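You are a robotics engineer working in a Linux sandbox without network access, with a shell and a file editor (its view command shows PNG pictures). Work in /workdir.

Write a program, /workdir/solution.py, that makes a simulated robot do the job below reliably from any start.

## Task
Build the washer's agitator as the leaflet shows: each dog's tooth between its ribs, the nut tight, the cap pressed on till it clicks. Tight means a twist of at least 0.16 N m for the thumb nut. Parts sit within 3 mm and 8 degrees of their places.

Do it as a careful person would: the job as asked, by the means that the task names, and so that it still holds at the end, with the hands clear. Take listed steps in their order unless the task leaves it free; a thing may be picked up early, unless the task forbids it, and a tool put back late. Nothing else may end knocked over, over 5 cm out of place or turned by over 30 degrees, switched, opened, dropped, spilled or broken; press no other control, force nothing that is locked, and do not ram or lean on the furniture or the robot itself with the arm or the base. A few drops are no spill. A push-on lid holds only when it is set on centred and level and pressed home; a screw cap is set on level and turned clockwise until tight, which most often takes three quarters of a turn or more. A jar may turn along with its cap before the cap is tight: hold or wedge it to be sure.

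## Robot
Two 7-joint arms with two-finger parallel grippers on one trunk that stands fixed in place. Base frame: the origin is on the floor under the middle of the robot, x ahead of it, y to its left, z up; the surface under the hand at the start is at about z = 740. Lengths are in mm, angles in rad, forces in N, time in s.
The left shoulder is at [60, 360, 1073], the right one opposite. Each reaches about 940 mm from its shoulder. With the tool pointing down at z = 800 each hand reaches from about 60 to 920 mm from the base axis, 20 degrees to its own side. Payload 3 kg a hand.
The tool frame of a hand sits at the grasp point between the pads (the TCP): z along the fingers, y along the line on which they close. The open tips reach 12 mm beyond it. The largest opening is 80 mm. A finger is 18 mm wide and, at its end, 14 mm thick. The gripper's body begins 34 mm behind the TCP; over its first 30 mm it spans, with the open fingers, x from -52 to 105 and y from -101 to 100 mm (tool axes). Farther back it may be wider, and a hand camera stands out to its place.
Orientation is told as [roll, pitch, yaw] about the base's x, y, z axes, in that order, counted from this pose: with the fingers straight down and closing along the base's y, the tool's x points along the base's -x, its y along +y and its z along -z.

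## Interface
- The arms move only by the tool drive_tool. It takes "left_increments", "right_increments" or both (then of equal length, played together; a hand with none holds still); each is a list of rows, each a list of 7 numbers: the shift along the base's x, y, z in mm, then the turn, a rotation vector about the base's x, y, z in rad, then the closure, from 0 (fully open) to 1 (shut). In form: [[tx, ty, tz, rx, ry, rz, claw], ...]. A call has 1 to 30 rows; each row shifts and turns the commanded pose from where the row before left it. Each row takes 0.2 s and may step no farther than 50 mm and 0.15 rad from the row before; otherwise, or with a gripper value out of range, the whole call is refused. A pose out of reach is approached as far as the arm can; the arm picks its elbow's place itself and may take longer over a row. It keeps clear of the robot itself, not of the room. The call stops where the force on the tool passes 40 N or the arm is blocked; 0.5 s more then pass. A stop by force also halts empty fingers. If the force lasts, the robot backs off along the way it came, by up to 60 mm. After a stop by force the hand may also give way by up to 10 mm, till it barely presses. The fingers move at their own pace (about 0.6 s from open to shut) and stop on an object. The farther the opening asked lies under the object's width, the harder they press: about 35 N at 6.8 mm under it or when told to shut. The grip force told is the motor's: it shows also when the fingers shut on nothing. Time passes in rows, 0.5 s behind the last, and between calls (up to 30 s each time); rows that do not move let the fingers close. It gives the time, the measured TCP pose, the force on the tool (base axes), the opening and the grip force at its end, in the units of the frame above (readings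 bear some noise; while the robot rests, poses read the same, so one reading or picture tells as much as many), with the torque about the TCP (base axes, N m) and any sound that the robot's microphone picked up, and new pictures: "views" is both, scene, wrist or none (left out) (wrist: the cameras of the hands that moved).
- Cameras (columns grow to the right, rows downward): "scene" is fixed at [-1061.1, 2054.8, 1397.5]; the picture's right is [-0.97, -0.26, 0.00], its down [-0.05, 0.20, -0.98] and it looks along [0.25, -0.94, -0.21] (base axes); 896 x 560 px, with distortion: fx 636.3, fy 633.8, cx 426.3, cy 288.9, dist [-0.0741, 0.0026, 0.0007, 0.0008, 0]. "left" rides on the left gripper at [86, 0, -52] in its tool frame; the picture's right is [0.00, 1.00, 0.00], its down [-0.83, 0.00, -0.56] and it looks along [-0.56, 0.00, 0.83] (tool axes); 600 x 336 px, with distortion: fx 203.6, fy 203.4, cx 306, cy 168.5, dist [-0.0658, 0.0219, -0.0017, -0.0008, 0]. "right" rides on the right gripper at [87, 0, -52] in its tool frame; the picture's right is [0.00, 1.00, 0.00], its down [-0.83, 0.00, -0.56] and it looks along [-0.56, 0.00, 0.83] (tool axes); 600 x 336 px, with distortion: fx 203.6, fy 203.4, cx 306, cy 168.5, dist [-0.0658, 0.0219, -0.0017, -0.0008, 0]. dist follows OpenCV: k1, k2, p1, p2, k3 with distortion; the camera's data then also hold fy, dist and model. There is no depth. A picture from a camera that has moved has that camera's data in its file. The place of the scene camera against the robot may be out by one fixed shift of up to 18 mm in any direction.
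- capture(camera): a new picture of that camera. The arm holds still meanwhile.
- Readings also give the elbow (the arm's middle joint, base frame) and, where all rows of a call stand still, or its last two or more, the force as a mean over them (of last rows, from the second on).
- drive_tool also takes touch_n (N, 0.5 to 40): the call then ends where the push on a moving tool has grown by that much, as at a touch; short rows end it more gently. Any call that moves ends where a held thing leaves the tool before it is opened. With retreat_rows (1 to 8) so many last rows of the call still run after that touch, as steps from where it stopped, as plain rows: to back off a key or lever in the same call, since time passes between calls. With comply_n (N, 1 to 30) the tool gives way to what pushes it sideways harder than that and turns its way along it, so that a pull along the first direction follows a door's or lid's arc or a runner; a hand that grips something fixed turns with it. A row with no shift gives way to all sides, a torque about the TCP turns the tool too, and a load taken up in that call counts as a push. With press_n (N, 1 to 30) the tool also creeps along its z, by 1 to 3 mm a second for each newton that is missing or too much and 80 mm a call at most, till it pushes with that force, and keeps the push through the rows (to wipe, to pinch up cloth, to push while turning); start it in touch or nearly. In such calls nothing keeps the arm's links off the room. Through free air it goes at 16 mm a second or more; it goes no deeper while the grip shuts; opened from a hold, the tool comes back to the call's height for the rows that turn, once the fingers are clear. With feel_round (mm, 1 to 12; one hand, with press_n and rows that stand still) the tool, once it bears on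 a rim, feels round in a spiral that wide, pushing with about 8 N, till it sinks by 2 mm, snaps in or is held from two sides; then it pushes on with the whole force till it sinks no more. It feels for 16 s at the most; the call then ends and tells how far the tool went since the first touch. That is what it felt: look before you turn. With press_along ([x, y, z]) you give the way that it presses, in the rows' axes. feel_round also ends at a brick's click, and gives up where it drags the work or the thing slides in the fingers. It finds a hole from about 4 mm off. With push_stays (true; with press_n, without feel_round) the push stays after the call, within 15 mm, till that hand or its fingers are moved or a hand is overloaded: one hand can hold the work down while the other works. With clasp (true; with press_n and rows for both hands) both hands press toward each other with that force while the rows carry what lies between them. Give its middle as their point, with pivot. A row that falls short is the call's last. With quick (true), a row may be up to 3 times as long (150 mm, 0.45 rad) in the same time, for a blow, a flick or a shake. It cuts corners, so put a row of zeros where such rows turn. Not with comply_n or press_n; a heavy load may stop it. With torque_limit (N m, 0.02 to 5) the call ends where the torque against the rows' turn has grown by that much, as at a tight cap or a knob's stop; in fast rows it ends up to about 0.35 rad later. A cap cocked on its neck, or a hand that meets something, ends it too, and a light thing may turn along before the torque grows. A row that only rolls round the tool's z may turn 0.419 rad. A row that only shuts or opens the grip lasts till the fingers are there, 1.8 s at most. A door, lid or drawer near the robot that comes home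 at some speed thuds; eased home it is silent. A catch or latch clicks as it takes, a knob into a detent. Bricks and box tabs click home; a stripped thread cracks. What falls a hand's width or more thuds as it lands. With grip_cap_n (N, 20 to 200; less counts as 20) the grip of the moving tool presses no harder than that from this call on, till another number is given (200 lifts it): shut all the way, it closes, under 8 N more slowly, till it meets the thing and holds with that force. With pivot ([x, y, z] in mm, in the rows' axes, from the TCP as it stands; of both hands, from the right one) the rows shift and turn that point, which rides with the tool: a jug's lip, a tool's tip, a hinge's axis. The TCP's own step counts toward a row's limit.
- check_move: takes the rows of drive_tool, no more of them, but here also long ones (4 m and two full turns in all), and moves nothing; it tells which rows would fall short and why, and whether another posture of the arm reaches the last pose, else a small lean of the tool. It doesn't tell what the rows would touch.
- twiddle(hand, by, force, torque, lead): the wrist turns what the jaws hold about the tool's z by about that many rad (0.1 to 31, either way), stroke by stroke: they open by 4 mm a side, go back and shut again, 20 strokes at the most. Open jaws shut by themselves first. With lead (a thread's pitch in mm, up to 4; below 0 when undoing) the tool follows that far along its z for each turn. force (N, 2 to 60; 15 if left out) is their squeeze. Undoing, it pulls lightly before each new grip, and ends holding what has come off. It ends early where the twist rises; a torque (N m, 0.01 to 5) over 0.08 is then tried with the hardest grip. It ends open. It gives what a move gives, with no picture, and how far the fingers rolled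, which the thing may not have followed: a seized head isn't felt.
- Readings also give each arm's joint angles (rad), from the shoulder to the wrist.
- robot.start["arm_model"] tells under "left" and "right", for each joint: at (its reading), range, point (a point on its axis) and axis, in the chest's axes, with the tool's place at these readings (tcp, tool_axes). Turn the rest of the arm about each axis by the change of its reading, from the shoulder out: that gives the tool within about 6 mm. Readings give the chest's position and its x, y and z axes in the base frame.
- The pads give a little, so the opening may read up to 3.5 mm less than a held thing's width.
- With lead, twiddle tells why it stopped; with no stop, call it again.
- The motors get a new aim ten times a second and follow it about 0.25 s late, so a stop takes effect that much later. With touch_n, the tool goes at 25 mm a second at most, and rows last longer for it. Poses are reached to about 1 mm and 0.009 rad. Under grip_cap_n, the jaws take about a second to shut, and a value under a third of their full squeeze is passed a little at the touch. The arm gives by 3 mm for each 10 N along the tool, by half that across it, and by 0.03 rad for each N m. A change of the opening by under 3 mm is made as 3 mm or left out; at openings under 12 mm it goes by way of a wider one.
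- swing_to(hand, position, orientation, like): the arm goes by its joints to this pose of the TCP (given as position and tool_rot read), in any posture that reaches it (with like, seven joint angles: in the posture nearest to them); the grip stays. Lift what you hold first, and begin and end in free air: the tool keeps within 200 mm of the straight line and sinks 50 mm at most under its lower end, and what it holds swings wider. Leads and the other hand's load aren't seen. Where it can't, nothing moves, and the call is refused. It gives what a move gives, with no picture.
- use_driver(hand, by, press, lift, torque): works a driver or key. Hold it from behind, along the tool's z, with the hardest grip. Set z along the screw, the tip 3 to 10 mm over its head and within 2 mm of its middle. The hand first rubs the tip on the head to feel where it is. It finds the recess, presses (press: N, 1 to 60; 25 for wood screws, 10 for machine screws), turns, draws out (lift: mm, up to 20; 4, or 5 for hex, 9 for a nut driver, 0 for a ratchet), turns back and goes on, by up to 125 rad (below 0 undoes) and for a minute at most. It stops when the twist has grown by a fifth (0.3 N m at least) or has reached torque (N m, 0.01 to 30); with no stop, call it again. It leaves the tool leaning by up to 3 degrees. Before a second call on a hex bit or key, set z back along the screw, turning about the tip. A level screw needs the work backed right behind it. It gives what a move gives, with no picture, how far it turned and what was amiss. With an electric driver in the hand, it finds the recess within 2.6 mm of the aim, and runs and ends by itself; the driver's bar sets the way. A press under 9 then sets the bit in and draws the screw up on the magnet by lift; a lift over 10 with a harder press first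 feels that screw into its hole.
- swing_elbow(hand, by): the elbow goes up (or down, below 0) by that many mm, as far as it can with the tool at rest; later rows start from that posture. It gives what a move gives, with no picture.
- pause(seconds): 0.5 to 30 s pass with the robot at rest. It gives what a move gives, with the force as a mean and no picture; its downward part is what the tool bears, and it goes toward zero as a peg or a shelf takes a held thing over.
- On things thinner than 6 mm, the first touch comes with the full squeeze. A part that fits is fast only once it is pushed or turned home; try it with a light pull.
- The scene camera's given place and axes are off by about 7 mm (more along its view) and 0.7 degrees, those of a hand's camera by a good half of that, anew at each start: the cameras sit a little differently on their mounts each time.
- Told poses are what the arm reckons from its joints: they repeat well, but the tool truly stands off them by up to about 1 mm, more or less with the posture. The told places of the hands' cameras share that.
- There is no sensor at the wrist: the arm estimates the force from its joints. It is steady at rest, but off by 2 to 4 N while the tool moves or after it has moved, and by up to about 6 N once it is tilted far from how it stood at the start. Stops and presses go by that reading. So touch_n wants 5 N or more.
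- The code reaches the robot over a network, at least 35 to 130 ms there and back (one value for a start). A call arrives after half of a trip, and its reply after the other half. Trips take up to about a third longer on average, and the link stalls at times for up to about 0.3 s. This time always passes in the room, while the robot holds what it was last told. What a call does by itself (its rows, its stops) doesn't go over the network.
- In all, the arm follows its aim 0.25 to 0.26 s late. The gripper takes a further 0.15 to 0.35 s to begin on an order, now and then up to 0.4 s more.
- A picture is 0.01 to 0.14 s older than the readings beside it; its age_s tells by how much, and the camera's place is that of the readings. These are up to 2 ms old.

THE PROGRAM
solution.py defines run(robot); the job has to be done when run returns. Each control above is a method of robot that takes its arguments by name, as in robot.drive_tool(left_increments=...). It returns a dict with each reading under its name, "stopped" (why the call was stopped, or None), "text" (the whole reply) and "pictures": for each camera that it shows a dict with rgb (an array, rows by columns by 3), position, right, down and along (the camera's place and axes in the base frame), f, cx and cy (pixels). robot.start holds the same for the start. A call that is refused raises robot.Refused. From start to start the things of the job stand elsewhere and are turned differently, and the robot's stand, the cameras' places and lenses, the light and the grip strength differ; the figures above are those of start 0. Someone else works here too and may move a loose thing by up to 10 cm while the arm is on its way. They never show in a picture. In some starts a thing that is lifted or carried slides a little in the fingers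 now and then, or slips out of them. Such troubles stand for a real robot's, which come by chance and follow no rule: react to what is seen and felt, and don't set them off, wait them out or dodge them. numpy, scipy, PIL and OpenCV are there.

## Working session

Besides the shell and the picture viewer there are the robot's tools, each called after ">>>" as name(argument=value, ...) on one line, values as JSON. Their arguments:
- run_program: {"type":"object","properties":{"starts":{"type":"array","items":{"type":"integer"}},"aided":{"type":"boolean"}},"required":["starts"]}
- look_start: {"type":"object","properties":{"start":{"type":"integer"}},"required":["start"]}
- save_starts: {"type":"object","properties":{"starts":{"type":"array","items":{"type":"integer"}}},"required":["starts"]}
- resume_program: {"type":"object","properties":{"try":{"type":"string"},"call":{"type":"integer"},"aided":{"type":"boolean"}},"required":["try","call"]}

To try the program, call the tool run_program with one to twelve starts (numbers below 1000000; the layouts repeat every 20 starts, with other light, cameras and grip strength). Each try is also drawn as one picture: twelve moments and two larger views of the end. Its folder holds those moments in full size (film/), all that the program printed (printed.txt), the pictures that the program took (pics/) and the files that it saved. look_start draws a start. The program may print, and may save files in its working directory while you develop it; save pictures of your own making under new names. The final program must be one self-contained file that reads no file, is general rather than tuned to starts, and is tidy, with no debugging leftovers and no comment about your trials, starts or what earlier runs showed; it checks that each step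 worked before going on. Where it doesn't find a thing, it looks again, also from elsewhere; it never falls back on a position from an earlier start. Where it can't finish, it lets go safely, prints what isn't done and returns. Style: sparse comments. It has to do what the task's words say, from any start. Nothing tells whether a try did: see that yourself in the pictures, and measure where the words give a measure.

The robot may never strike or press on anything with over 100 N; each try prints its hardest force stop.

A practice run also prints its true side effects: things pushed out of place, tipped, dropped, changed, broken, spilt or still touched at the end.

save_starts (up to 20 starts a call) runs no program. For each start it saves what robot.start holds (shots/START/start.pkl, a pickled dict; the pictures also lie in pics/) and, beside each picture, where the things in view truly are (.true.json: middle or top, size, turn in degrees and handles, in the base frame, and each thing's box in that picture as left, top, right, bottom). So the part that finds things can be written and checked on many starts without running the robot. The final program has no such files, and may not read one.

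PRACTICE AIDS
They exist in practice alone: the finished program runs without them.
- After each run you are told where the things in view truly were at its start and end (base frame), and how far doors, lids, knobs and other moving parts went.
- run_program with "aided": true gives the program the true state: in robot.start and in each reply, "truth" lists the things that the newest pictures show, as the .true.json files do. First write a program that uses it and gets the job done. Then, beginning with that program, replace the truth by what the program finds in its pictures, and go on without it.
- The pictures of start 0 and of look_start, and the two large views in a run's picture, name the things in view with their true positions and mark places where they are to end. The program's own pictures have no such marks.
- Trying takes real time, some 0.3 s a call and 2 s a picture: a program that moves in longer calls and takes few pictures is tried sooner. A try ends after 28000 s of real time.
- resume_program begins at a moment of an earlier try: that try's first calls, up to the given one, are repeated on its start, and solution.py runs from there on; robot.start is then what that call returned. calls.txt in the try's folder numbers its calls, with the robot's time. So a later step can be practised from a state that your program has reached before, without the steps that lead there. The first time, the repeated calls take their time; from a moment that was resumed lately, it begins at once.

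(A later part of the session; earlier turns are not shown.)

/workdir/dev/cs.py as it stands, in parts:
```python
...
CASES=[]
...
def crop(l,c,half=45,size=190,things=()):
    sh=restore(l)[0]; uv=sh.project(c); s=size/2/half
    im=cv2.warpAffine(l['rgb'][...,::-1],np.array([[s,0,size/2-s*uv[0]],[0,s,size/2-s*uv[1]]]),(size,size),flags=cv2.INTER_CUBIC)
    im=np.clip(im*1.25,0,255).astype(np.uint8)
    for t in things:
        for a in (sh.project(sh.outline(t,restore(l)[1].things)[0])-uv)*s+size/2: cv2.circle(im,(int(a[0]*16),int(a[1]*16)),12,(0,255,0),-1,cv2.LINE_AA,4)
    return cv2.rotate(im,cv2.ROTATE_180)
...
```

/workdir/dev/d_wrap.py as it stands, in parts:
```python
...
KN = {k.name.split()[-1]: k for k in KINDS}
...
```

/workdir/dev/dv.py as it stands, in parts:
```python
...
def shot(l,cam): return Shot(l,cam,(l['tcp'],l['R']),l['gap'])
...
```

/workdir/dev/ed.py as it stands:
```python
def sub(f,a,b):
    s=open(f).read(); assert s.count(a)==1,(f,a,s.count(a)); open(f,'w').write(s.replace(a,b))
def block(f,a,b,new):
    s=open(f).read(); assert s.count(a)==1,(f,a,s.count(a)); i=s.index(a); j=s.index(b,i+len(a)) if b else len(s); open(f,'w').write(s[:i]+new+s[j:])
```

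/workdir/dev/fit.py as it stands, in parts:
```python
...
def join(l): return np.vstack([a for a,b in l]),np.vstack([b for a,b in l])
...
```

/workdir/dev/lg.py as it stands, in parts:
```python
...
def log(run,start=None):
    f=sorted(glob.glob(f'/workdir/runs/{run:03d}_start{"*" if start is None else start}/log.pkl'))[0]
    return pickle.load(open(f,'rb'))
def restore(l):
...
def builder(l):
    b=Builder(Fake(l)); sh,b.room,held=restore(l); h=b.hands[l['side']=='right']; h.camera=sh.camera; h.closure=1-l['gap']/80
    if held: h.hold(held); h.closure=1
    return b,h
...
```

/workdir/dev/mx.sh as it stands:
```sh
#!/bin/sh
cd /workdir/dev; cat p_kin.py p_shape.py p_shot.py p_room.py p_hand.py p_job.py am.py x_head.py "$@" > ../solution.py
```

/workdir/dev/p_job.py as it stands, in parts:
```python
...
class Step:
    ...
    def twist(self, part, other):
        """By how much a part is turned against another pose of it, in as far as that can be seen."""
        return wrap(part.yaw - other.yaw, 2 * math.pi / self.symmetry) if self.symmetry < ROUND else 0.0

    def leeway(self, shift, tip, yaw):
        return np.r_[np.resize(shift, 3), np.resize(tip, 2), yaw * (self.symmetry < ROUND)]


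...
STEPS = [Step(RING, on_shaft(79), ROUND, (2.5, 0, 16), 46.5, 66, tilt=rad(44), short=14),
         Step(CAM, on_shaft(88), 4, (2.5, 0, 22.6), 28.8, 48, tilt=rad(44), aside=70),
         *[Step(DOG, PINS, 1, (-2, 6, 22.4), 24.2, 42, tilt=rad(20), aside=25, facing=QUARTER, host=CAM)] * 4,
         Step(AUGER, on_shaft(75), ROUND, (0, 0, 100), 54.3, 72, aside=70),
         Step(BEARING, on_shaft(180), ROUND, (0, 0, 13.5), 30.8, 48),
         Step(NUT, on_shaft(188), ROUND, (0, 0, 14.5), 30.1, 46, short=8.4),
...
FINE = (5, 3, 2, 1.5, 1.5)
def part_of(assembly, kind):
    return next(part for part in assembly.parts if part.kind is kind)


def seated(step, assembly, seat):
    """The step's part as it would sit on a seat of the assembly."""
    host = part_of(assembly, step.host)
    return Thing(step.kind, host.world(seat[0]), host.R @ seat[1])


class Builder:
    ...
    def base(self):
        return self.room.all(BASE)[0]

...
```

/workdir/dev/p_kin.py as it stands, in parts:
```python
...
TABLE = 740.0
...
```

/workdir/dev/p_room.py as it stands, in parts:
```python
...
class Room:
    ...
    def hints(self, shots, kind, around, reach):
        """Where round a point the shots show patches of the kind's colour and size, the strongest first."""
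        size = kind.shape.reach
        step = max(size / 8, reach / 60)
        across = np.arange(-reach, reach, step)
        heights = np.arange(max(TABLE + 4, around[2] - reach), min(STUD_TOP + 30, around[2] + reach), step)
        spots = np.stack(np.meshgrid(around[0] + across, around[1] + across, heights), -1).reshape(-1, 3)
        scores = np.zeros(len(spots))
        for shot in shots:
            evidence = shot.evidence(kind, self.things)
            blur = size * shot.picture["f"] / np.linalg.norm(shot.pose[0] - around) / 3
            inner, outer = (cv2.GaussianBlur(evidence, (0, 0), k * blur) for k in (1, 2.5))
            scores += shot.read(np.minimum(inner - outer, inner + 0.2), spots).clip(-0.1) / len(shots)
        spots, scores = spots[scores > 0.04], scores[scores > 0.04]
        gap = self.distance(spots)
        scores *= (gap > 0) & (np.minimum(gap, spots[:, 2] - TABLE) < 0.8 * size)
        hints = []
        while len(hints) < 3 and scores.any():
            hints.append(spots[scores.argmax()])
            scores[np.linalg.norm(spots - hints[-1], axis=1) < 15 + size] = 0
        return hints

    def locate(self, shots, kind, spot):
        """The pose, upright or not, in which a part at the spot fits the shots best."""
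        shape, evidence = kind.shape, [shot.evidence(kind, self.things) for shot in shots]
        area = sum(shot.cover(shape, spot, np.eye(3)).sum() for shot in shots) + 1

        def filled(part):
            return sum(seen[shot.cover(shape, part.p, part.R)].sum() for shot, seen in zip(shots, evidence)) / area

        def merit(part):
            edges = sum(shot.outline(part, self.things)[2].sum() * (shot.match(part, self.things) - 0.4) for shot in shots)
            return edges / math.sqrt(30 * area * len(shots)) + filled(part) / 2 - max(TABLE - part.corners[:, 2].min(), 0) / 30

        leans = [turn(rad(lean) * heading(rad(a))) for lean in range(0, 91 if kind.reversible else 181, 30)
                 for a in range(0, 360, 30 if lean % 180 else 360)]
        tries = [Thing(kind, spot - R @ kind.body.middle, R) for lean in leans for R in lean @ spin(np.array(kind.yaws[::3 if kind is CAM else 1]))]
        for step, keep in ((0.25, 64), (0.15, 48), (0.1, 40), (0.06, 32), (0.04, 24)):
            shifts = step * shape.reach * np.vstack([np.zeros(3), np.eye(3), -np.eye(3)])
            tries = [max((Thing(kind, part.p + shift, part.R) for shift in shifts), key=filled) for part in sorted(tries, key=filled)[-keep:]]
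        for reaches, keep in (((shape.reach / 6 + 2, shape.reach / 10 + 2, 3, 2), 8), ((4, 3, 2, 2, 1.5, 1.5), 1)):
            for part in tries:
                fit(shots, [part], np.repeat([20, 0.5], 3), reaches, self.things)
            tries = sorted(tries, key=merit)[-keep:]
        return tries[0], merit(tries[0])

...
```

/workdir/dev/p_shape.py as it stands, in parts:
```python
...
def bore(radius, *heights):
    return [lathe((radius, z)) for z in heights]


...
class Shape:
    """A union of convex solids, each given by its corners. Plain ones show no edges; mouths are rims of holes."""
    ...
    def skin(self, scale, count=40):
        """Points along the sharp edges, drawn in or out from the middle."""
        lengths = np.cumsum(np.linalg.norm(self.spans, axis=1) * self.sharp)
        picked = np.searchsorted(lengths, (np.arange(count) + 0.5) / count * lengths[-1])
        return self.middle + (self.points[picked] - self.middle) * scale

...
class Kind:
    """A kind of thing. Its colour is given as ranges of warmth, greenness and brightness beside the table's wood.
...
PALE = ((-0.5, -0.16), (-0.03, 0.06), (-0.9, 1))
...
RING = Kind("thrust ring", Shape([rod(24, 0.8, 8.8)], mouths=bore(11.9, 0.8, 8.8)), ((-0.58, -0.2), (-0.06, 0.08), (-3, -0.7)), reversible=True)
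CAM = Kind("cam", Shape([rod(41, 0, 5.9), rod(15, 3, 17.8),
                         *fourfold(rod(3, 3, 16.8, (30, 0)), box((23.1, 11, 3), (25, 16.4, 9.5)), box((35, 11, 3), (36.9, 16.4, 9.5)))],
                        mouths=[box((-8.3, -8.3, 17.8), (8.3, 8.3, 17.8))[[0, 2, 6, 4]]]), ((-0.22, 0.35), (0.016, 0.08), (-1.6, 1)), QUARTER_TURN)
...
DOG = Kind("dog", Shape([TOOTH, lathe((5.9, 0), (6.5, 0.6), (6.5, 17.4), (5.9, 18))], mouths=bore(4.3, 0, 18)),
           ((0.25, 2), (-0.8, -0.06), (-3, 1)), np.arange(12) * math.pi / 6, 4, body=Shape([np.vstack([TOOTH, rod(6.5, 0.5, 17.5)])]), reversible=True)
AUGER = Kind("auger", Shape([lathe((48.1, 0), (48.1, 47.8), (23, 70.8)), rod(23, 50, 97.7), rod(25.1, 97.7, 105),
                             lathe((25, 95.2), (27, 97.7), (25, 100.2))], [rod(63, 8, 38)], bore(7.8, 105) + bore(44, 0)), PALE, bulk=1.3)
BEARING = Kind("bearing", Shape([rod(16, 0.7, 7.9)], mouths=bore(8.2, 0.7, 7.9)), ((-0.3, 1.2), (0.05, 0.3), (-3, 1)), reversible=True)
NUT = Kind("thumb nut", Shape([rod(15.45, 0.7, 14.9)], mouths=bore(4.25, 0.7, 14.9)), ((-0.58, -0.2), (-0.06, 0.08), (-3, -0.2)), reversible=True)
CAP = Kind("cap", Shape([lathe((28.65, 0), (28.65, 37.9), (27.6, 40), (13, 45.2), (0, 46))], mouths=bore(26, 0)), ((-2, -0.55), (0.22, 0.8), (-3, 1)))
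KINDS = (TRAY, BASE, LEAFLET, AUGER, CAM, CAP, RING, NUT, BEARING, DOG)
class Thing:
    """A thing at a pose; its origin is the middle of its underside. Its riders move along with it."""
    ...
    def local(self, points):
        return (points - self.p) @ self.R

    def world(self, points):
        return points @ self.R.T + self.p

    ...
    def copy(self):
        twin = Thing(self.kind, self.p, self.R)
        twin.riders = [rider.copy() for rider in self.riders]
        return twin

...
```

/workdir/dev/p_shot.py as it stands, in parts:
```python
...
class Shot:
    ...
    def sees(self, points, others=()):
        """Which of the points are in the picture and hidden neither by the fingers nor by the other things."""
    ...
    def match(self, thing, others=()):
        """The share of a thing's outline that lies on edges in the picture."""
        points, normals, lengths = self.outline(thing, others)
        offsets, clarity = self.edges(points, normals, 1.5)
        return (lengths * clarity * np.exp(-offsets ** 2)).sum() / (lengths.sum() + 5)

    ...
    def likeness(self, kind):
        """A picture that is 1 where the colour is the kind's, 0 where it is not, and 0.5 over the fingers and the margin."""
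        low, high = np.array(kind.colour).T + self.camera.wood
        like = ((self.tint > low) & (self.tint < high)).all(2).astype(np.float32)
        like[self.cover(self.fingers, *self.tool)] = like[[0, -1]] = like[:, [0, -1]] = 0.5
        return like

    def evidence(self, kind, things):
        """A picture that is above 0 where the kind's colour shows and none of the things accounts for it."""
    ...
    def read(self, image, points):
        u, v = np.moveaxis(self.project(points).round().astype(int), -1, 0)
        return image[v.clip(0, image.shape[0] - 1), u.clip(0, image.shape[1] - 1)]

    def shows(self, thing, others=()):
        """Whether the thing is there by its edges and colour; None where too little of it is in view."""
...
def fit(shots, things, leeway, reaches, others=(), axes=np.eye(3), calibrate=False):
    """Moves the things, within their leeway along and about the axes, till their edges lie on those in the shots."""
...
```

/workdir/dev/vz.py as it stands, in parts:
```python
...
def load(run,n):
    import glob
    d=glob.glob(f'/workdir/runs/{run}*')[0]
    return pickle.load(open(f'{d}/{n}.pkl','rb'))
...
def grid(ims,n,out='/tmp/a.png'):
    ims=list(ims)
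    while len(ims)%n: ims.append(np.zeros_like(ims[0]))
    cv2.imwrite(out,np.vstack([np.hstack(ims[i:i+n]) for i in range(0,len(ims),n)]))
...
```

```bash
cd /workdir/dev; export OMP_NUM_THREADS=1 OPENBLAS_NUM_THREADS=1; cat > t15.py <<'E'
from cs import *
ims=[]
for i,ks in ((20,(0,1)),(3,(0,1)),(11,(0,2))):
    c=CASES[i]; room=restore(c['near'][0])[1]
    for k in ks:
        l=c['near'][k]; sh=restore(l)[0]; e=sh.evidence(c['kind'],room.things)
        l2=dict(l,rgb=np.repeat(((e+.5)*200).astype(np.uint8)[...,None],3,2))
        ims+=[crop(l,c['c'],70,250),crop(l2,c['c'],70,250)]
    if i==11:
        near=[restore(l)[0] for l in c['near']]; p,m=room.locate(near,AUGER,c['c'])
        for r in np.arange(41,48,.5):
            K=Kind('a',Shape(AUGER.shape.solids[:1],mouths=bore(r,0)),PALE); print(r,np.round([s.match(Thing(K,p.p,p.R)) for s in near],2),end='; ')
    if i==20:
        print([(t.kind.name,t.p.round()) for t in room.things])
        near=[restore(l)[0] for l in c['near']]; p,m=room.locate(near,CAP,c['c']); print(p.R[2,2],m)
        for r in np.arange(24,28,.5):
            K=Kind('a',Shape(CAP.shape.solids[:1],mouths=bore(r,0)),PALE); print(r,np.round([s.match(Thing(K,p.p,p.R)) for s in near],2),end='; ')
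grid(ims,4)
E
python t15.py
```

```text
[('tray', array([547., 256., 741.])), ('tray', array([ 560., -331.,  740.])), ('base', array([469., -59., 740.])), ('bearing', array([ 470., -274.,  744.])), ('leaflet', array([788., -25., 742.])), ('thumb nut', array([ 459., -333.,  744.])), ('dog', array([507.,  76., 740.])), ('dog', array([440.,  64., 740.])), ('dog', array([516.,  85., 740.])), ('dog', array([465., -26., 832.])), ('auger', array([ 519., -239.,  767.]))]
-0.9998601129716366 0.5047557038895016
24.0 [0.64 0.63 0.53 0.48]; 24.5 [0.71 0.7  0.6  0.54]; 25.0 [0.79 0.79 0.71 0.63]; 25.5 [0.84 0.86 0.77 0.72]; 26.0 [0.81 0.84 0.71 0.72]; 26.5 [0.71 0.74 0.6  0.62]; 27.0 [0.62 0.64 0.58 0.53]; 27.5 [0.66 0.65 0.66 0.62]; 41.0 [0.5  0.71 0.51 0.68]; 41.5 [0.51 0.71 0.54 0.68]; 42.0 [0.51 0.71 0.54 0.68]; 42.5 [0.51 0.71 0.53 0.68]; 43.0 [0.51 0.71 0.51 0.68]; 43.5 [0.51 0.71 0.52 0.67]; 44.0 [0.53 0.71 0.55 0.67]; 44.5 [0.56 0.71 0.56 0.67]; 45.0 [0.58 0.71 0.54 0.67]; 45.5 [0.61 0.71 0.5  0.67]; 46.0 [0.64 0.71 0.49 0.67]; 46.5 [0.65 0.71 0.51 0.67]; 47.0 [0.65 0.71 0.57 0.67]; 47.5 [0.63 0.71 0.64 0.67]; 
```

View /tmp/a.png

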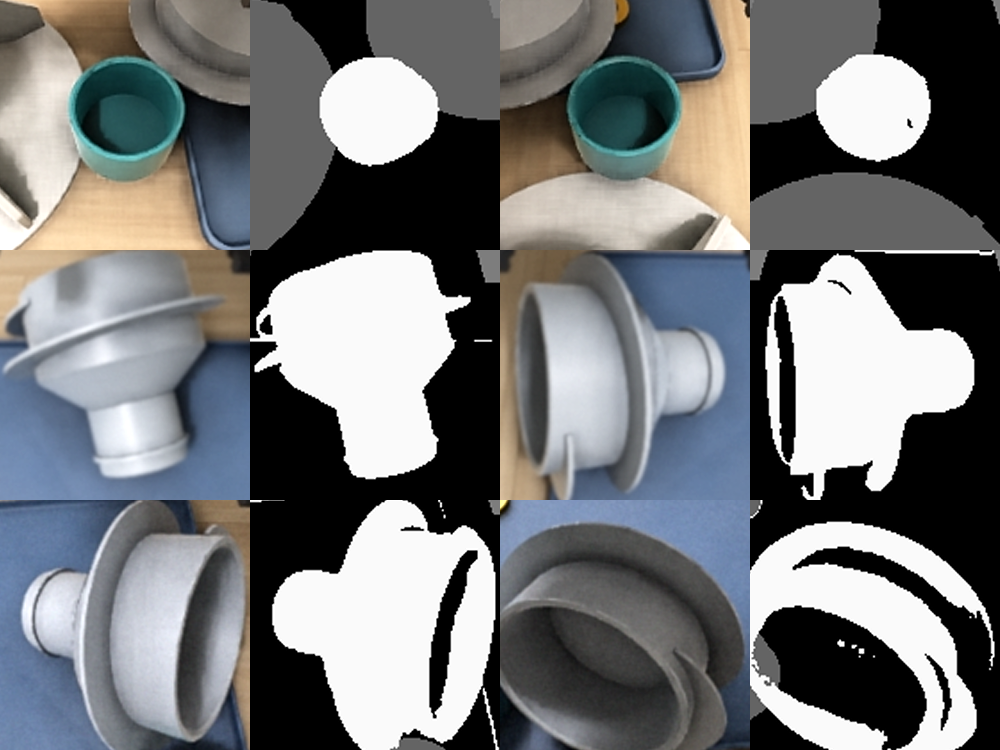

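```bash
cd /workdir/dev; export OMP_NUM_THREADS=1 OPENBLAS_NUM_THREADS=1; cat > e1.py <<'E'
from ed import *
sub('p_shape.py',"bore(44, 0)","bore(45.5, 0)")
sub('p_shape.py',"bore(26, 0)","bore(25.6, 0)")
sub('p_room.py',"""            evidence = shot.evidence(kind, self.things)
""","""            like = np.float32(shot.evidence(kind, self.things) > 0)
""")
sub('p_room.py',"""            inner, outer = (cv2.GaussianBlur(evidence, (0, 0), k * blur) for k in (1, 2.5))
            scores += shot.read(np.minimum(inner - outer, inner + 0.2), spots).clip(-0.1) / len(shots)
""","""            scores += shot.read(cv2.GaussianBlur(like, (0, 0), blur) - cv2.GaussianBlur(like, (0, 0), 2.5 * blur), spots).clip(0) / len(shots)
""")
sub('p_room.py',"hints.append(spots[scores.argmax()])","hints.append(spots[scores.argmax()]); self.sc = getattr(self, 'sc', []) + [round(scores.max(), 2)]")
E
python e1.py; cat > t16.py <<'E'
from cs import *
for i,c in enumerate(CASES):
    if i in (21,23): continue
    far=[restore(l)[0] for l in c['far']]; near=[restore(l)[0] for l in c['near']]; room=restore(c['near'][0])[1]
    H=room.hints(far,c['kind'],np.r_[c['at'][:2],TABLE],250); a=room.sc; room.sc=[]
    h=room.hints(near,c['kind'],c['c']+[5,-7,6],35); b=room.sc
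    o=[]
    for k in (RING,CAM,AUGER,BEARING,NUT,CAP):
        room.sc=[]; room.hints(far,k,np.r_[c['at'][:2],TABLE],250); o.append(room.sc[0] if room.sc else 0)
    print(i,c['kind'].name,*['%.2f@%d'%(s,np.linalg.norm(x-c['c'])) for s,x in zip(a,H)],'near',b[0],(h[0]-c['c']).round(),'others',*o)
E
python t16.py
```

```text
0 dog 0.54@7 0.11@118 0.09@110 near 0.56 [ 1. -0.  1.] others 0.19 0.08 0.31 0.1 0.36 0
1 dog 0.55@4 0.27@92 0.12@115 near 0.4 [-1.  2.  2.] others 0.24 0.09 0.38 0.05 0.32 0
2 dog 0.56@65 0.54@5 0.21@46 near 0.55 [-1. -0.  3.] others 0.17 0.1 0.35 0.1 0.34 0
3 auger 0.43@38 0.38@500 0.25@362 near 0.43 [ 9. 10. 23.] others 0.3 0.13 0.43 0 0.39 0.23
4 bearing 0.37@4 near 0.35 [-1. -2. -4.] others 0.29 0.09 0.34 0.37 0.44 0.12
5 thumb nut 0.44@3 0.38@183 0.37@213 near 0.51 [2. 1. 2.] others 0.3 0.2 0.37 0.13 0.44 0.26
6 cap 0.56@4 0.17@364 0.14@65 near 0.53 [-1. -1.  6.] others 0.24 0.1 0.43 0 0.43 0.56
7 dog 0.55@4 0.07@134 near 0.56 [-1. -0. -1.] others 0.23 0.08 0.24 0.06 0.43 0.15
8 dog 0.55@3 0.11@134 near 0.56 [ 1. -0.  1.] others 0.21 0.07 0.24 0.06 0.35 0.09
9 dog 0.40@5 0.29@156 0.22@38 near 0.43 [ 1. -0.  0.] others 0.19 0.12 0.28 0.08 0.41 0.23
10 dog 0.55@57 0.54@3 0.30@72 near 0.56 [ 1. -0.  1.] others 0.2 0.09 0.32 0.07 0.4 0.22
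11 auger 0.30@543 0.21@296 0.17@372 near 0.38 [-4. -3. 10.] others 0.19 0.12 0.3 0.05 0.38 0.26
12 bearing 0.36@5 0.07@133 0.06@273 near 0.36 [ 2.  4. -0.] others 0.2 0.1 0.33 0.36 0.38 0.17
13 thumb nut 0.53@4 0.44@107 0.43@114 near 0.53 [-1.  1.  5.] others 0.38 0.09 0.21 0.11 0.53 0.13
14 cap 0.58@5 0.09@285 0.09@294 near 0.56 [-1. -1. -1.] others 0.28 0.12 0.25 0.15 0.45 0.58
15 dog 0.54@1 near 0.56 [-1. -0.  1.] others 0.21 0 0.39 0 0.41 0
16 dog 0.56@3 0.33@95 near 0.56 [ 1. -0.  1.] others 0.16 0 0.32 0 0.28 0
17 dog 0.53@3 0.46@161 0.15@64 near 0.56 [-1. -0.  1.] others 0.17 0 0.38 0 0.41 0
18 dog 0.54@172 0.46@9 0.27@160 near 0.43 [-1. -0.  0.] others 0.21 0.11 0.38 0 0.33 0
19 auger 0.53@34 0.29@376 0.28@92 near 0.47 [  9.  -3. -29.] others 0.15 0 0.53 0.13 0.3 0
20 cap 0.57@16 0.38@76 0.19@216 near 0.48 [-1. -1. 28.] others 0.24 0 0.32 0.19 0.28 0.57
22 cam 0.51@16 0.33@62 0.17@262 near 0.54 [ -1.   2. -16.] others 0.19 0.51 0.46 0.17 0.34 0.16
24 cam 0.53@5 0.13@195 0.04@249 near 0.54 [ -1.   2. -11.] others 0.35 0.53 0.42 0.13 0.4 0.17
```

```bash
cd /workdir/dev; export OMP_NUM_THREADS=1 OPENBLAS_NUM_THREADS=1; sed -i 's|- around) / 3$|- around) / 2.2|' p_room.py; python t16.py | awk '{print}' | cut -c1-130
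```

```text
0 dog 0.56@7 0.07@118 0.06@110 near 0.57 [ 1. -0.  1.] others 0.16 0.05 0.26 0.08 0.37 0
1 dog 0.53@4 0.19@92 0.09@115 near 0.33 [-1.  2.  2.] others 0.23 0.08 0.31 0 0.3 0
2 dog 0.55@65 0.49@1 0.14@49 near 0.49 [-1. -0.  3.] others 0.18 0.07 0.28 0.07 0.31 0
3 auger 0.32@38 0.32@509 0.23@601 near 0.3 [ 9. 10. 10.] others 0.27 0.1 0.32 0 0.39 0.15
4 bearing 0.37@1 near 0.35 [-1.  1. -1.] others 0.2 0.07 0.34 0.37 0.46 0.08
5 thumb nut 0.36@287 0.36@183 0.35@209 near 0.39 [ 2. -2.  5.] others 0.19 0.14 0.29 0.09 0.36 0.18
6 cap 0.56@4 0.16@65 0.13@364 near 0.48 [-1. -1.  6.] others 0.18 0.06 0.38 0 0.44 0.56
7 dog 0.47@4 0.04@134 near 0.49 [-1. -0.  1.] others 0.22 0.05 0.22 0.04 0.44 0.08
8 dog 0.57@3 0.07@134 near 0.56 [ 1. -0.  1.] others 0.2 0.05 0.23 0 0.26 0.05
9 dog 0.41@5 0.21@160 0.20@38 near 0.39 [ 1. -0.  0.] others 0.2 0.11 0.24 0.07 0.35 0.15
10 dog 0.56@2 0.55@57 0.24@62 near 0.55 [ 1. -0.  1.] others 0.2 0.08 0.29 0.05 0.33 0.15
11 auger 0.27@543 0.19@296 0.17@657 near 0.25 [-4. -3. 10.] others 0.19 0.09 0.27 0 0.31 0.18
12 bearing 0.37@1 0.05@133 0.05@117 near 0.36 [ 2.  1. -0.] others 0.19 0.07 0.32 0.37 0.33 0.14
13 thumb nut 0.44@115 0.44@4 0.41@108 near 0.43 [-1.  1.  5.] others 0.33 0.08 0.22 0.09 0.44 0.08
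14 cap 0.50@4 0.09@288 0.05@294 near 0.46 [-1. -1. -1.] others 0.22 0.11 0.25 0.11 0.45 0.5
15 dog 0.56@1 near 0.55 [-1. -0.  1.] others 0.19 0 0.41 0 0.37 0
16 dog 0.50@3 0.25@95 near 0.5 [ 1. -0.  1.] others 0.17 0 0.29 0 0.18 0
17 dog 0.57@1 0.36@161 0.11@68 near 0.57 [-1. -0.  1.] others 0.16 0 0.4 0 0.41 0
18 dog 0.56@172 0.49@8 0.30@23 near 0.39 [-1. -0.  0.] others 0.2 0.09 0.39 0 0.28 0
19 auger 0.46@20 0.31@406 0.26@304 near 0.34 [  9.  -3. -29.] others 0.12 0 0.46 0.09 0.29 0
20 cap 0.51@16 0.35@76 0.15@216 near 0.41 [-1. -1. 22.] others 0.16 0 0.28 0.14 0.24 0.51
22 cam 0.44@16 0.28@62 0.13@262 near 0.46 [ -1.   2. -16.] others 0.2 0.44 0.39 0.13 0.33 0.1
24 cam 0.49@11 0.18@63 0.07@195 near 0.47 [ -1.   2. -11.] others 0.36 0.49 0.33 0.12 0.41 0.1
```

```bash
cd /workdir/dev; export OMP_NUM_THREADS=1 OPENBLAS_NUM_THREADS=1; sed -i 's|- around) / 2.2$|- around) / 3|' p_room.py; cat > e1.py <<'E'
from ed import *
sub('p_room.py',"((0.25, 64), (0.15, 48), (0.1, 40), (0.06, 32), (0.04, 24))","((0.25, 64), (0.2, 64), (0.15, 64), (0.1, 48), (0.06, 36), (0.04, 24))")
E
python e1.py; cat > t17.py <<'E'
from cs import *
rng=np.random.default_rng(int(sys.argv[1]))
for i in map(int,sys.argv[2:]):
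    c=CASES[i]; near=[restore(l)[0] for l in c['near']]; room=restore(c['near'][0])[1]; k=c['kind']
    h=room.hints(near,k,c['c']+[5,-7,6],35)[0]
    for j in range(2):
        s=near if j==0 else [near[a] for a in rng.permutation(4)[:3]]
        if j: h=room.hints(s,k,c['c']+rng.normal(0,8,3),35)[0]
        p,m=room.locate(s,k,h)
        print(i,k.name,(h-c['c']).round(),'->',(p.world(p.shape.middle)-c['c']).round(1),'tilt %d vs %d'%(math.degrees(math.acos(p.R[2,2])),c['t']['tilt']),'m %.2f'%m,np.round([a.match(p,room.things) for a in s],2),[a.shows(p,room.things) for a in s],flush=True)
E
python t17.py 0 20 19 3 11 6 14 22 > /tmp/o1 & python t17.py 1 0 1 9 18 4 5 12 13 8; wait; cat /tmp/o1
```

```text
0 dog [ 1. -0.  1.] -> [0.5 0.9 2.3] tilt 81 vs 90 m 0.62 [0.65 0.63 0.74 0.74] [True, True, True, True]
0 dog [1. 1. 1.] -> [0.8 0.5 1.9] tilt 89 vs 90 m 0.60 [0.72 0.71 0.64] [True, True, True]
1 dog [-1.  2.  2.] -> [0.9 0.7 1.3] tilt 58 vs 57 m 0.32 [0.76 0.79 0.   0.71] [True, True, None, True]
1 dog [ 1.  1. -0.] -> [1.  0.7 1.4] tilt 120 vs 57 m 0.32 [0.   0.7  0.81] [None, True, True]
9 dog [ 1. -0.  0.] -> [0.2 0.9 0.5] tilt 89 vs 90 m 0.51 [0.77 0.81 0.54 0.81] [True, True, None, True]
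9 dog [-1.  1.  3.] -> [-0.2  1.5  1.7] tilt 84 vs 90 m 0.45 [0.54 0.84 0.76] [None, True, True]
18 dog [-1. -0.  0.] -> [-0.  -0.4  1.3] tilt 80 vs 97 m 0.49 [0.81 0.78 0.54 0.75] [True, True, None, True]
18 dog [ 1.  0. -2.] -> [-0.  -0.5  1.4] tilt 100 vs 97 m 0.43 [0.76 0.55 0.78] [True, None, True]
4 bearing [-1. -2. -4.] -> [0.3 0.1 0.1] tilt 15 vs 15 m 0.45 [0.61 0.62 0.84 0.68] [True, True, True, True]
4 bearing [-1. -3. -4.] -> [0.4 0.2 0.3] tilt 15 vs 15 m 0.50 [0.64 0.85 0.68] [True, True, True]
5 thumb nut [2. 1. 2.] -> [ 0.6 -0.2  0.1] tilt 2 vs 0 m 0.40 [0.65 0.68 0.75 0.77] [True, True, True, True]
5 thumb nut [2. 1. 2.] -> [ 0.6 -0.3  0.3] tilt 2 vs 0 m 0.43 [0.77 0.75 0.68] [True, True, True]
12 bearing [ 2.  4. -0.] -> [-0.3  1.   0.2] tilt 10 vs 11 m 0.58 [0.8  0.78 0.76 0.85] [True, True, True, True]
12 bearing [7. 2. 3.] -> [-0.3  0.9  0.3] tilt 10 vs 11 m 0.59 [0.8  0.86 0.77] [True, True, True]
13 thumb nut [-1.  1.  5.] -> [-0.3  0.2 -0.3] tilt 1 vs 0 m 0.53 [0.87 0.84 0.88 0.81] [True, True, True, True]
13 thumb nut [-1. -1.  5.] -> [-0.3  0.  -0.1] tilt 2 vs 0 m 0.55 [0.84 0.86 0.88] [True, True, True]
8 dog [ 1. -0.  1.] -> [ 0.3 -0.2  0.7] tilt 90 vs 90 m 0.68 [0.76 0.71 0.84 0.7 ] [True, True, True, True]
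8 dog [ 1. -1. -1.] -> [ 0.2 -0.1  0.8] tilt 89 vs 90 m 0.70 [0.78 0.7  0.84] [True, True, True]
20 cap [-1. -1. 28.] -> [ 0.2 -0.5  0.2] tilt 179 vs 179 m 0.44 [0.89 0.87 0.78 0.75] [True, True, True, True]
20 cap [-1.  1. 28.] -> [ 0.2 -0.5  0.1] tilt 179 vs 179 m 0.49 [0.82 0.89 0.87] [True, True, True]
19 auger [  9.  -3. -29.] -> [ 0.3 -0.   0.2] tilt 6 vs 7 m 0.56 [0.83 0.75 0.78 0.78] [True, True, True, True]
19 auger [ 11.  -2. -45.] -> [ 0.3 -0.   0.2] tilt 6 vs 7 m 0.64 [0.84 0.77 0.77] [True, True, True]
3 auger [ 9. 10. 23.] -> [0.7 0.6 0.6] tilt 112 vs 113 m -0.02 [0.55 0.5  0.52 0.52] [True, False, False, False]
3 auger [ 4. -2. 28.] -> [0.6 0.5 0.4] tilt 112 vs 113 m -0.04 [0.52 0.52 0.57] [False, False, True]
11 auger [-4. -3. 10.] -> [-0.3  0.5  0.5] tilt 114 vs 115 m 0.18 [0.64 0.65 0.65 0.6 ] [True, True, True, True]
11 auger [-1.  1.  7.] -> [-0.3  0.4  0.7] tilt 114 vs 115 m 0.19 [0.63 0.61 0.65] [True, True, False]
6 cap [-1. -1.  6.] -> [0.6 0.4 0.6] tilt 179 vs 180 m 0.71 [0.81 0.84 0.84 0.83] [True, True, True, True]
6 cap [-1.  0.  6.] -> [0.6 0.5 0.5] tilt 179 vs 180 m 0.71 [0.84 0.82 0.82] [True, True, True]
14 cap [-1. -1. -1.] -> [0.2 1.2 0.9] tilt 88 vs 90 m 0.40 [0.84 0.89 0.64 0.79] [True, True, True, True]
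14 cap [-0. -2. -1.] -> [0.  1.1 0.9] tilt 89 vs 90 m 0.40 [0.68 0.73 0.85] [True, True, True]
22 cam [ -1.   2. -16.] -> [-1.2  0.1  0.6] tilt 9 vs 10 m 1.02 [0.78 0.8  0.82 0.77] [True, True, True, True]
22 cam [  1.  -0. -16.] -> [-1.3  0.2  0.7] tilt 9 vs 10 m 1.05 [0.8  0.8  0.81] [True, True, True]
```

```bash
cd /workdir/dev; export OMP_NUM_THREADS=1 OPENBLAS_NUM_THREADS=1; cat > t18.py <<'E'
from cs import *
for i in map(int,sys.argv[1:]):
    c=CASES[i]; near=[restore(l)[0] for l in c['near']]; room=restore(c['near'][0])[1]
    for k in (RING,NUT,AUGER,CAM,BEARING):
        if k is c['kind']: continue
        room.sc=[]
        for h,sc in list(zip(room.hints(near,k,c['c'],110),room.sc))[:1]:
            if sc<0.15: continue
            p,m=room.locate(near,k,h)
            col=[s.read(s.likeness(k),p.world(k.body.skin(0.8))).mean() for s in near]
            print(i,k.name[-4:],sc,h.round(),'m %.2f'%m,np.round([a.match(p,room.things) for a in near],2),np.round(col,1),''.join(str(a.shows(p,room.things))[0] for a in near),flush=True)
E
python t18.py 1 4 9 12 20 > /tmp/o1 & python t18.py 0 3 14 18 22 24; wait; cat /tmp/o1
```

```text
0 ring 0.15 [473.  78. 787.] m -0.03 [0.1  0.27 0.46 0.26] [0.7 0.  0.4 0. ] NFFF
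0  nut 0.23 [495.  92. 753.] m 0.04 [0.3  0.26 0.23 0.3 ] [1.  0.7 1.  0.4] NNNN
3 ring 0.21 [ 725. -196.  774.] m -0.17 [0.3  0.1  0.24 0.25] [0.  0.2 0.6 1. ] FFFF
3  nut 0.3 [ 734. -195.  767.] m 0.03 [0.56 0.36 0.14 0.19] [0.3 1.  0.9 0.9] FFFF
14 ring 0.16 [ 483. -127.  787.] m 0.03 [0.54 0.39 0.48 0.84] [0.2 0.4 0.6 0. ] NNNN
14  nut 0.37 [ 483. -127.  778.] m 0.17 [0.48 0.35 0.26 0.34] [1.  0.7 1.  0.8] FFFF
18  nut 0.15 [467. -64. 931.] m -0.07 [0.12 0.22 0.62 0.23] [0.1 0.1 0.1 0. ] FNFF
24 ring 0.44 [568. 108. 757.] m 0.44 [0.73 0.81 0.84 0.76] [1. 1. 1. 1.] TTTT
24  nut 0.36 [555. 118. 750.] m 0.23 [0.38 0.36 0.34 0.48] [1.  1.  0.9 1. ] FFFF
24 uger 0.23 [578.  95. 860.] m 0.01 [0.4  0.19 0.07 0.16] [0.6 0.8 0.6 0.9] FFNF
1  nut 0.19 [409.  24. 862.] m -0.07 [0.34 0.23 0.13 0.31] [0.  0.4 0.2 0.2] FNFN
1 uger 0.2 [340.  81. 847.] m -0.00 [0.   0.16 0.23 0.03] [0.6 0.6 0.4 0.5] NNNN
4 ring 0.28 [613.  30. 778.] m -0.01 [0.19 0.31 0.31 0.32] [0.6 0.  0.5 0.2] NNNN
4  nut 0.35 [551.  43. 807.] m 0.02 [0.21 0.12 0.2  0.35] [0.9 0.4 1.  0.8] FFFF
4 uger 0.19 [ 645. -115.  847.] m 0.02 [0.   0.51 0.68 0.  ] [0.5 0.5 0.5 0.5] NNNN
4 cam 0.16 [564.  24. 817.] m -0.05 [0.3  0.26 0.22 0.21] [0.5 0.1 0.4 0.8] FFNF
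9  nut 0.35 [462. -70. 931.] m -0.11 [0.14 0.14 0.27 0.28] [0.1 0.1 0.1 0.2] FFFF
12 ring 0.2 [ 488. -120.  778.] m -0.01 [0.18 0.1  0.3  0.33] [0.4 0.  0.2 0.4] NNNN
12  nut 0.41 [ 407. -110.  770.] m 0.08 [0.3  0.18 0.24 0.35] [1.  0.4 1.  1. ] FFFF
20 ring 0.19 [ 526. -261.  851.] m 0.01 [0. 0. 0. 0.] [0.5 0.4 0.4 0.4] NNNN
20  nut 0.34 [ 425. -122.  770.] m 0.05 [0.35 0.22 0.37 0.33] [0.5 0.5 0.6 0.8] FFFF
20 uger 0.15 [ 347. -110.  822.] m -0.08 [0.19 0.11 0.03 0.03] [0.5 0.4 0.5 0.3] NFFF
20 cam 0.15 [ 442. -108.  781.] m -0.08 [0.31 0.34 0.31 0.21] [0.4 0.3 0.2 0.1] FFFF
```

```bash
cd /workdir/dev; export OMP_NUM_THREADS=1 OPENBLAS_NUM_THREADS=1; cat > t19.py <<'E'
from lg import *
import collections
D=collections.defaultdict(list)
for s in (1,2,3,5,7,9):
    L=log(25,s); N=[l.split() for l in open(f'/workdir/runs/025_start{s}/notes.txt') if ' check ' in l]
    for a,b in zip(N[::2],N[1::2]):
        la,lb=L[int(a[1][1:])],L[int(b[1][1:])]
        B,h=builder(lb); shots=[restore(la)[0],restore(lb)[0]]
        step=next(st for st in STEPS if st.kind is KN[a[3]]); host=part_of(B.base,step.host); due=host.riders.pop()
        seat=(host.local(due.p),host.R.T@due.R)
        assembly=B.base.copy(); fit(shots,[part_of(assembly,step.host)],[3,3,3,0.002,0.002,0.04],FINE,[assembly,due])
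        due=seated(step,assembly,seat); part=due.copy()
        fit(shots,[part],step.leeway((0.5,0.5,4),0.03,0.2),(8,*FINE),[assembly])
        sk=part.world(part.kind.body.skin(0.8))
        row=[due.local(part.p)[2],math.degrees(step.twist(part,due)),math.degrees(math.acos(part.R[2,2]))]
        for sh in shots:
            v=sh.sees(sk,assembly.parts); v0=sh.sees(sk)
            row+=[sh.match(part,[assembly]),v.sum(),v0.sum(),sh.read(sh.likeness(part.kind),sk[v0]).mean()]
        D[a[3]].append(row)
np.set_printoptions(precision=2)
for k,v in D.items(): print(k,len(v),'\n  min',np.nanmin(v,0),'\n  max',np.nanmax(v,0))
E
python t19.py 2>&1 | grep -v Warn
```

```text
ring 6 
  min [-1.5   0.    0.4   0.71  8.   40.    0.55  0.73  9.   40.    0.47] 
  max [ 0.22  0.    1.26  0.84 30.   40.    0.8   0.82 30.   40.    0.9 ]
cam 6 
  min [ 0.64 -0.66  0.17  0.66 19.   27.    0.74  0.57 39.   40.    1.  ] 
  max [ 1.19  0.14  0.48  0.85 23.   31.    0.93  0.84 40.   40.    1.  ]
dog 24 
  min [-1.61 -1.6   0.04  0.63  0.   40.    0.05  0.64 15.   40.    0.45] 
  max [ 1.32  1.97  1.39  0.87 19.   40.    0.55  0.8  27.   40.    0.75]
auger 6 
  min [ 0.13  0.    0.03  0.64 21.   40.    0.85  0.65 21.   40.    0.9 ] 
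  max [ 0.88  0.    0.89  0.75 22.   40.    1.    0.77 22.   40.    1.  ]
bearing 6 
  min [-0.86  0.    0.43  0.79 22.   40.    0.68  0.81 23.   40.    0.8 ] 
  max [ 0.27  0.    1.35  0.84 34.   40.    0.85  0.87 36.   40.    0.9 ]
nut 6 
  min [ 0.46  0.    0.2   0.64 37.   40.    0.88  0.61 37.   40.    0.9 ] 
  max [ 1.98  0.    0.88  0.74 37.   40.    1.    0.72 37.   40.    1.  ]
cap 6 
  min [ 0.25  0.    0.27  0.87  0.   40.    0.93  0.87  0.   40.    0.93] 
  max [ 0.89  0.    1.39  0.94  0.   40.    1.    0.94  0.   40.    1.  ]
```

```bash
cd /workdir/dev; export OMP_NUM_THREADS=1 OPENBLAS_NUM_THREADS=1; cat > t20.py <<'E'
from lg import *
for k in (RING,NUT,DOG,CAM): print(k.name,np.unique(k.body.skin(0.8)[:,2].round(1),return_counts=True))
E
python t20.py
```

```text
thrust ring (array([1.6, 8. ]), array([31,  9]))
thumb nut (array([ 2.1, 13.5]), array([21, 19]))
dog (array([ 2.2, 15.8]), array([21, 19]))
cam (array([0.6, 5.3]), array([17, 23]))
```

```bash
cd /workdir/runs; ls 025_start1; grep -h -A1 -B1 twiddle 025_start[123]/notes.txt | cut -c1-330; python - <<'E'
import pickle
for s in (1,2,3,5,7,9):
    L=pickle.load(open(f'025_start{s}/log.pkl','rb'))
    b=[[ (t['centre'][:2],t['yaw']) for t in l['truth'] if t['name'].endswith('base')] for l in L]
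    b=[x[0] for x in b if x]; print(s,b[0],b[-12],b[-1])
E
```

```text
calls.txt
film
film.png
log.pkl
notes.txt
pics
printed.txt
solution.py
434 #69 push r[524.7 -48.2 950.5] az162 g30.2 -0.69
503 #69 twiddle r[524.4 -48.4 947.2] az292 g47.5 4.41 None
567 #69 twiddle r[524.7 -49.4 944.3] az291 g47.5 1.51 None
592 #69 twiddle r[524.3 -48.4 944.2] az390 g47.5 1.41 the twist at the wrist rose to the torque asked for
596 #70 check nut err[0.2 0.1 0.1 0. ] base err[ 0.3 -0.   0.8  0. ] [ 0.5 -0.3  0.3] 0.00 0.44 0.63 True
--
453 #69 push r[517.   76.7 949.6] az163 g29.5 -1.15
521 #69 twiddle r[517.4  76.5 945.3] az279 g45.6 2.95 None
584 #69 twiddle r[517.1  77.  942.3] az298 g45.6 -0.05 None
609 #69 twiddle r[517.4  77.2 942.1] az403 g45.6 -0.25 the twist at the wrist rose to the torque asked for
613 #70 check nut err[-0.4 -0.3  1.3  0. ] base err[-0.1  0.1  1.3  0.1] [0.5 0.2 1. ] 0.00 0.68 0.66 True
--
426 #69 push r[601.2   5.7 951. ] az147 g29.9 -1.02
492 #69 twiddle r[601.2   6.  947.1] az287 g46.7 3.48 None
557 #69 twiddle r[601.4   5.7 944.3] az286 g45.5 0.68 None
582 #69 twiddle r[600.9   5.6 943.4] az383 g45.8 -0.22 the twist at the wrist rose to the torque asked for
586 #70 check nut err[0.4 0.7 0.4 0. ] base err[ 0.6  1.   0.2 -0.4] [0.  0.6 1.2] 0.00 1.13 0.71 True
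1 ([524.0, -48.0], 71.0) ([524.0, -48.0], 71.0) ([524.0, -48.0], 71.0)
2 ([517.0, 76.0], 72.0) ([517.0, 76.0], 72.0) ([517.0, 77.0], 72.0)
3 ([601.0, 6.0], -152.0) ([601.0, 6.0], -152.0) ([601.0, 6.0], -152.0)
5 ([494.0, -22.0], -19.0) ([494.0, -22.0], -19.0) ([494.0, -22.0], -19.0)
7 ([435.0, 4.0], 96.0) ([434.0, 4.0], 96.0) ([434.0, 4.0], 96.0)
9 ([470.0, -101.0], -14.0) ([470.0, -101.0], -14.0) ([470.0, -101.0], -14.0)
```

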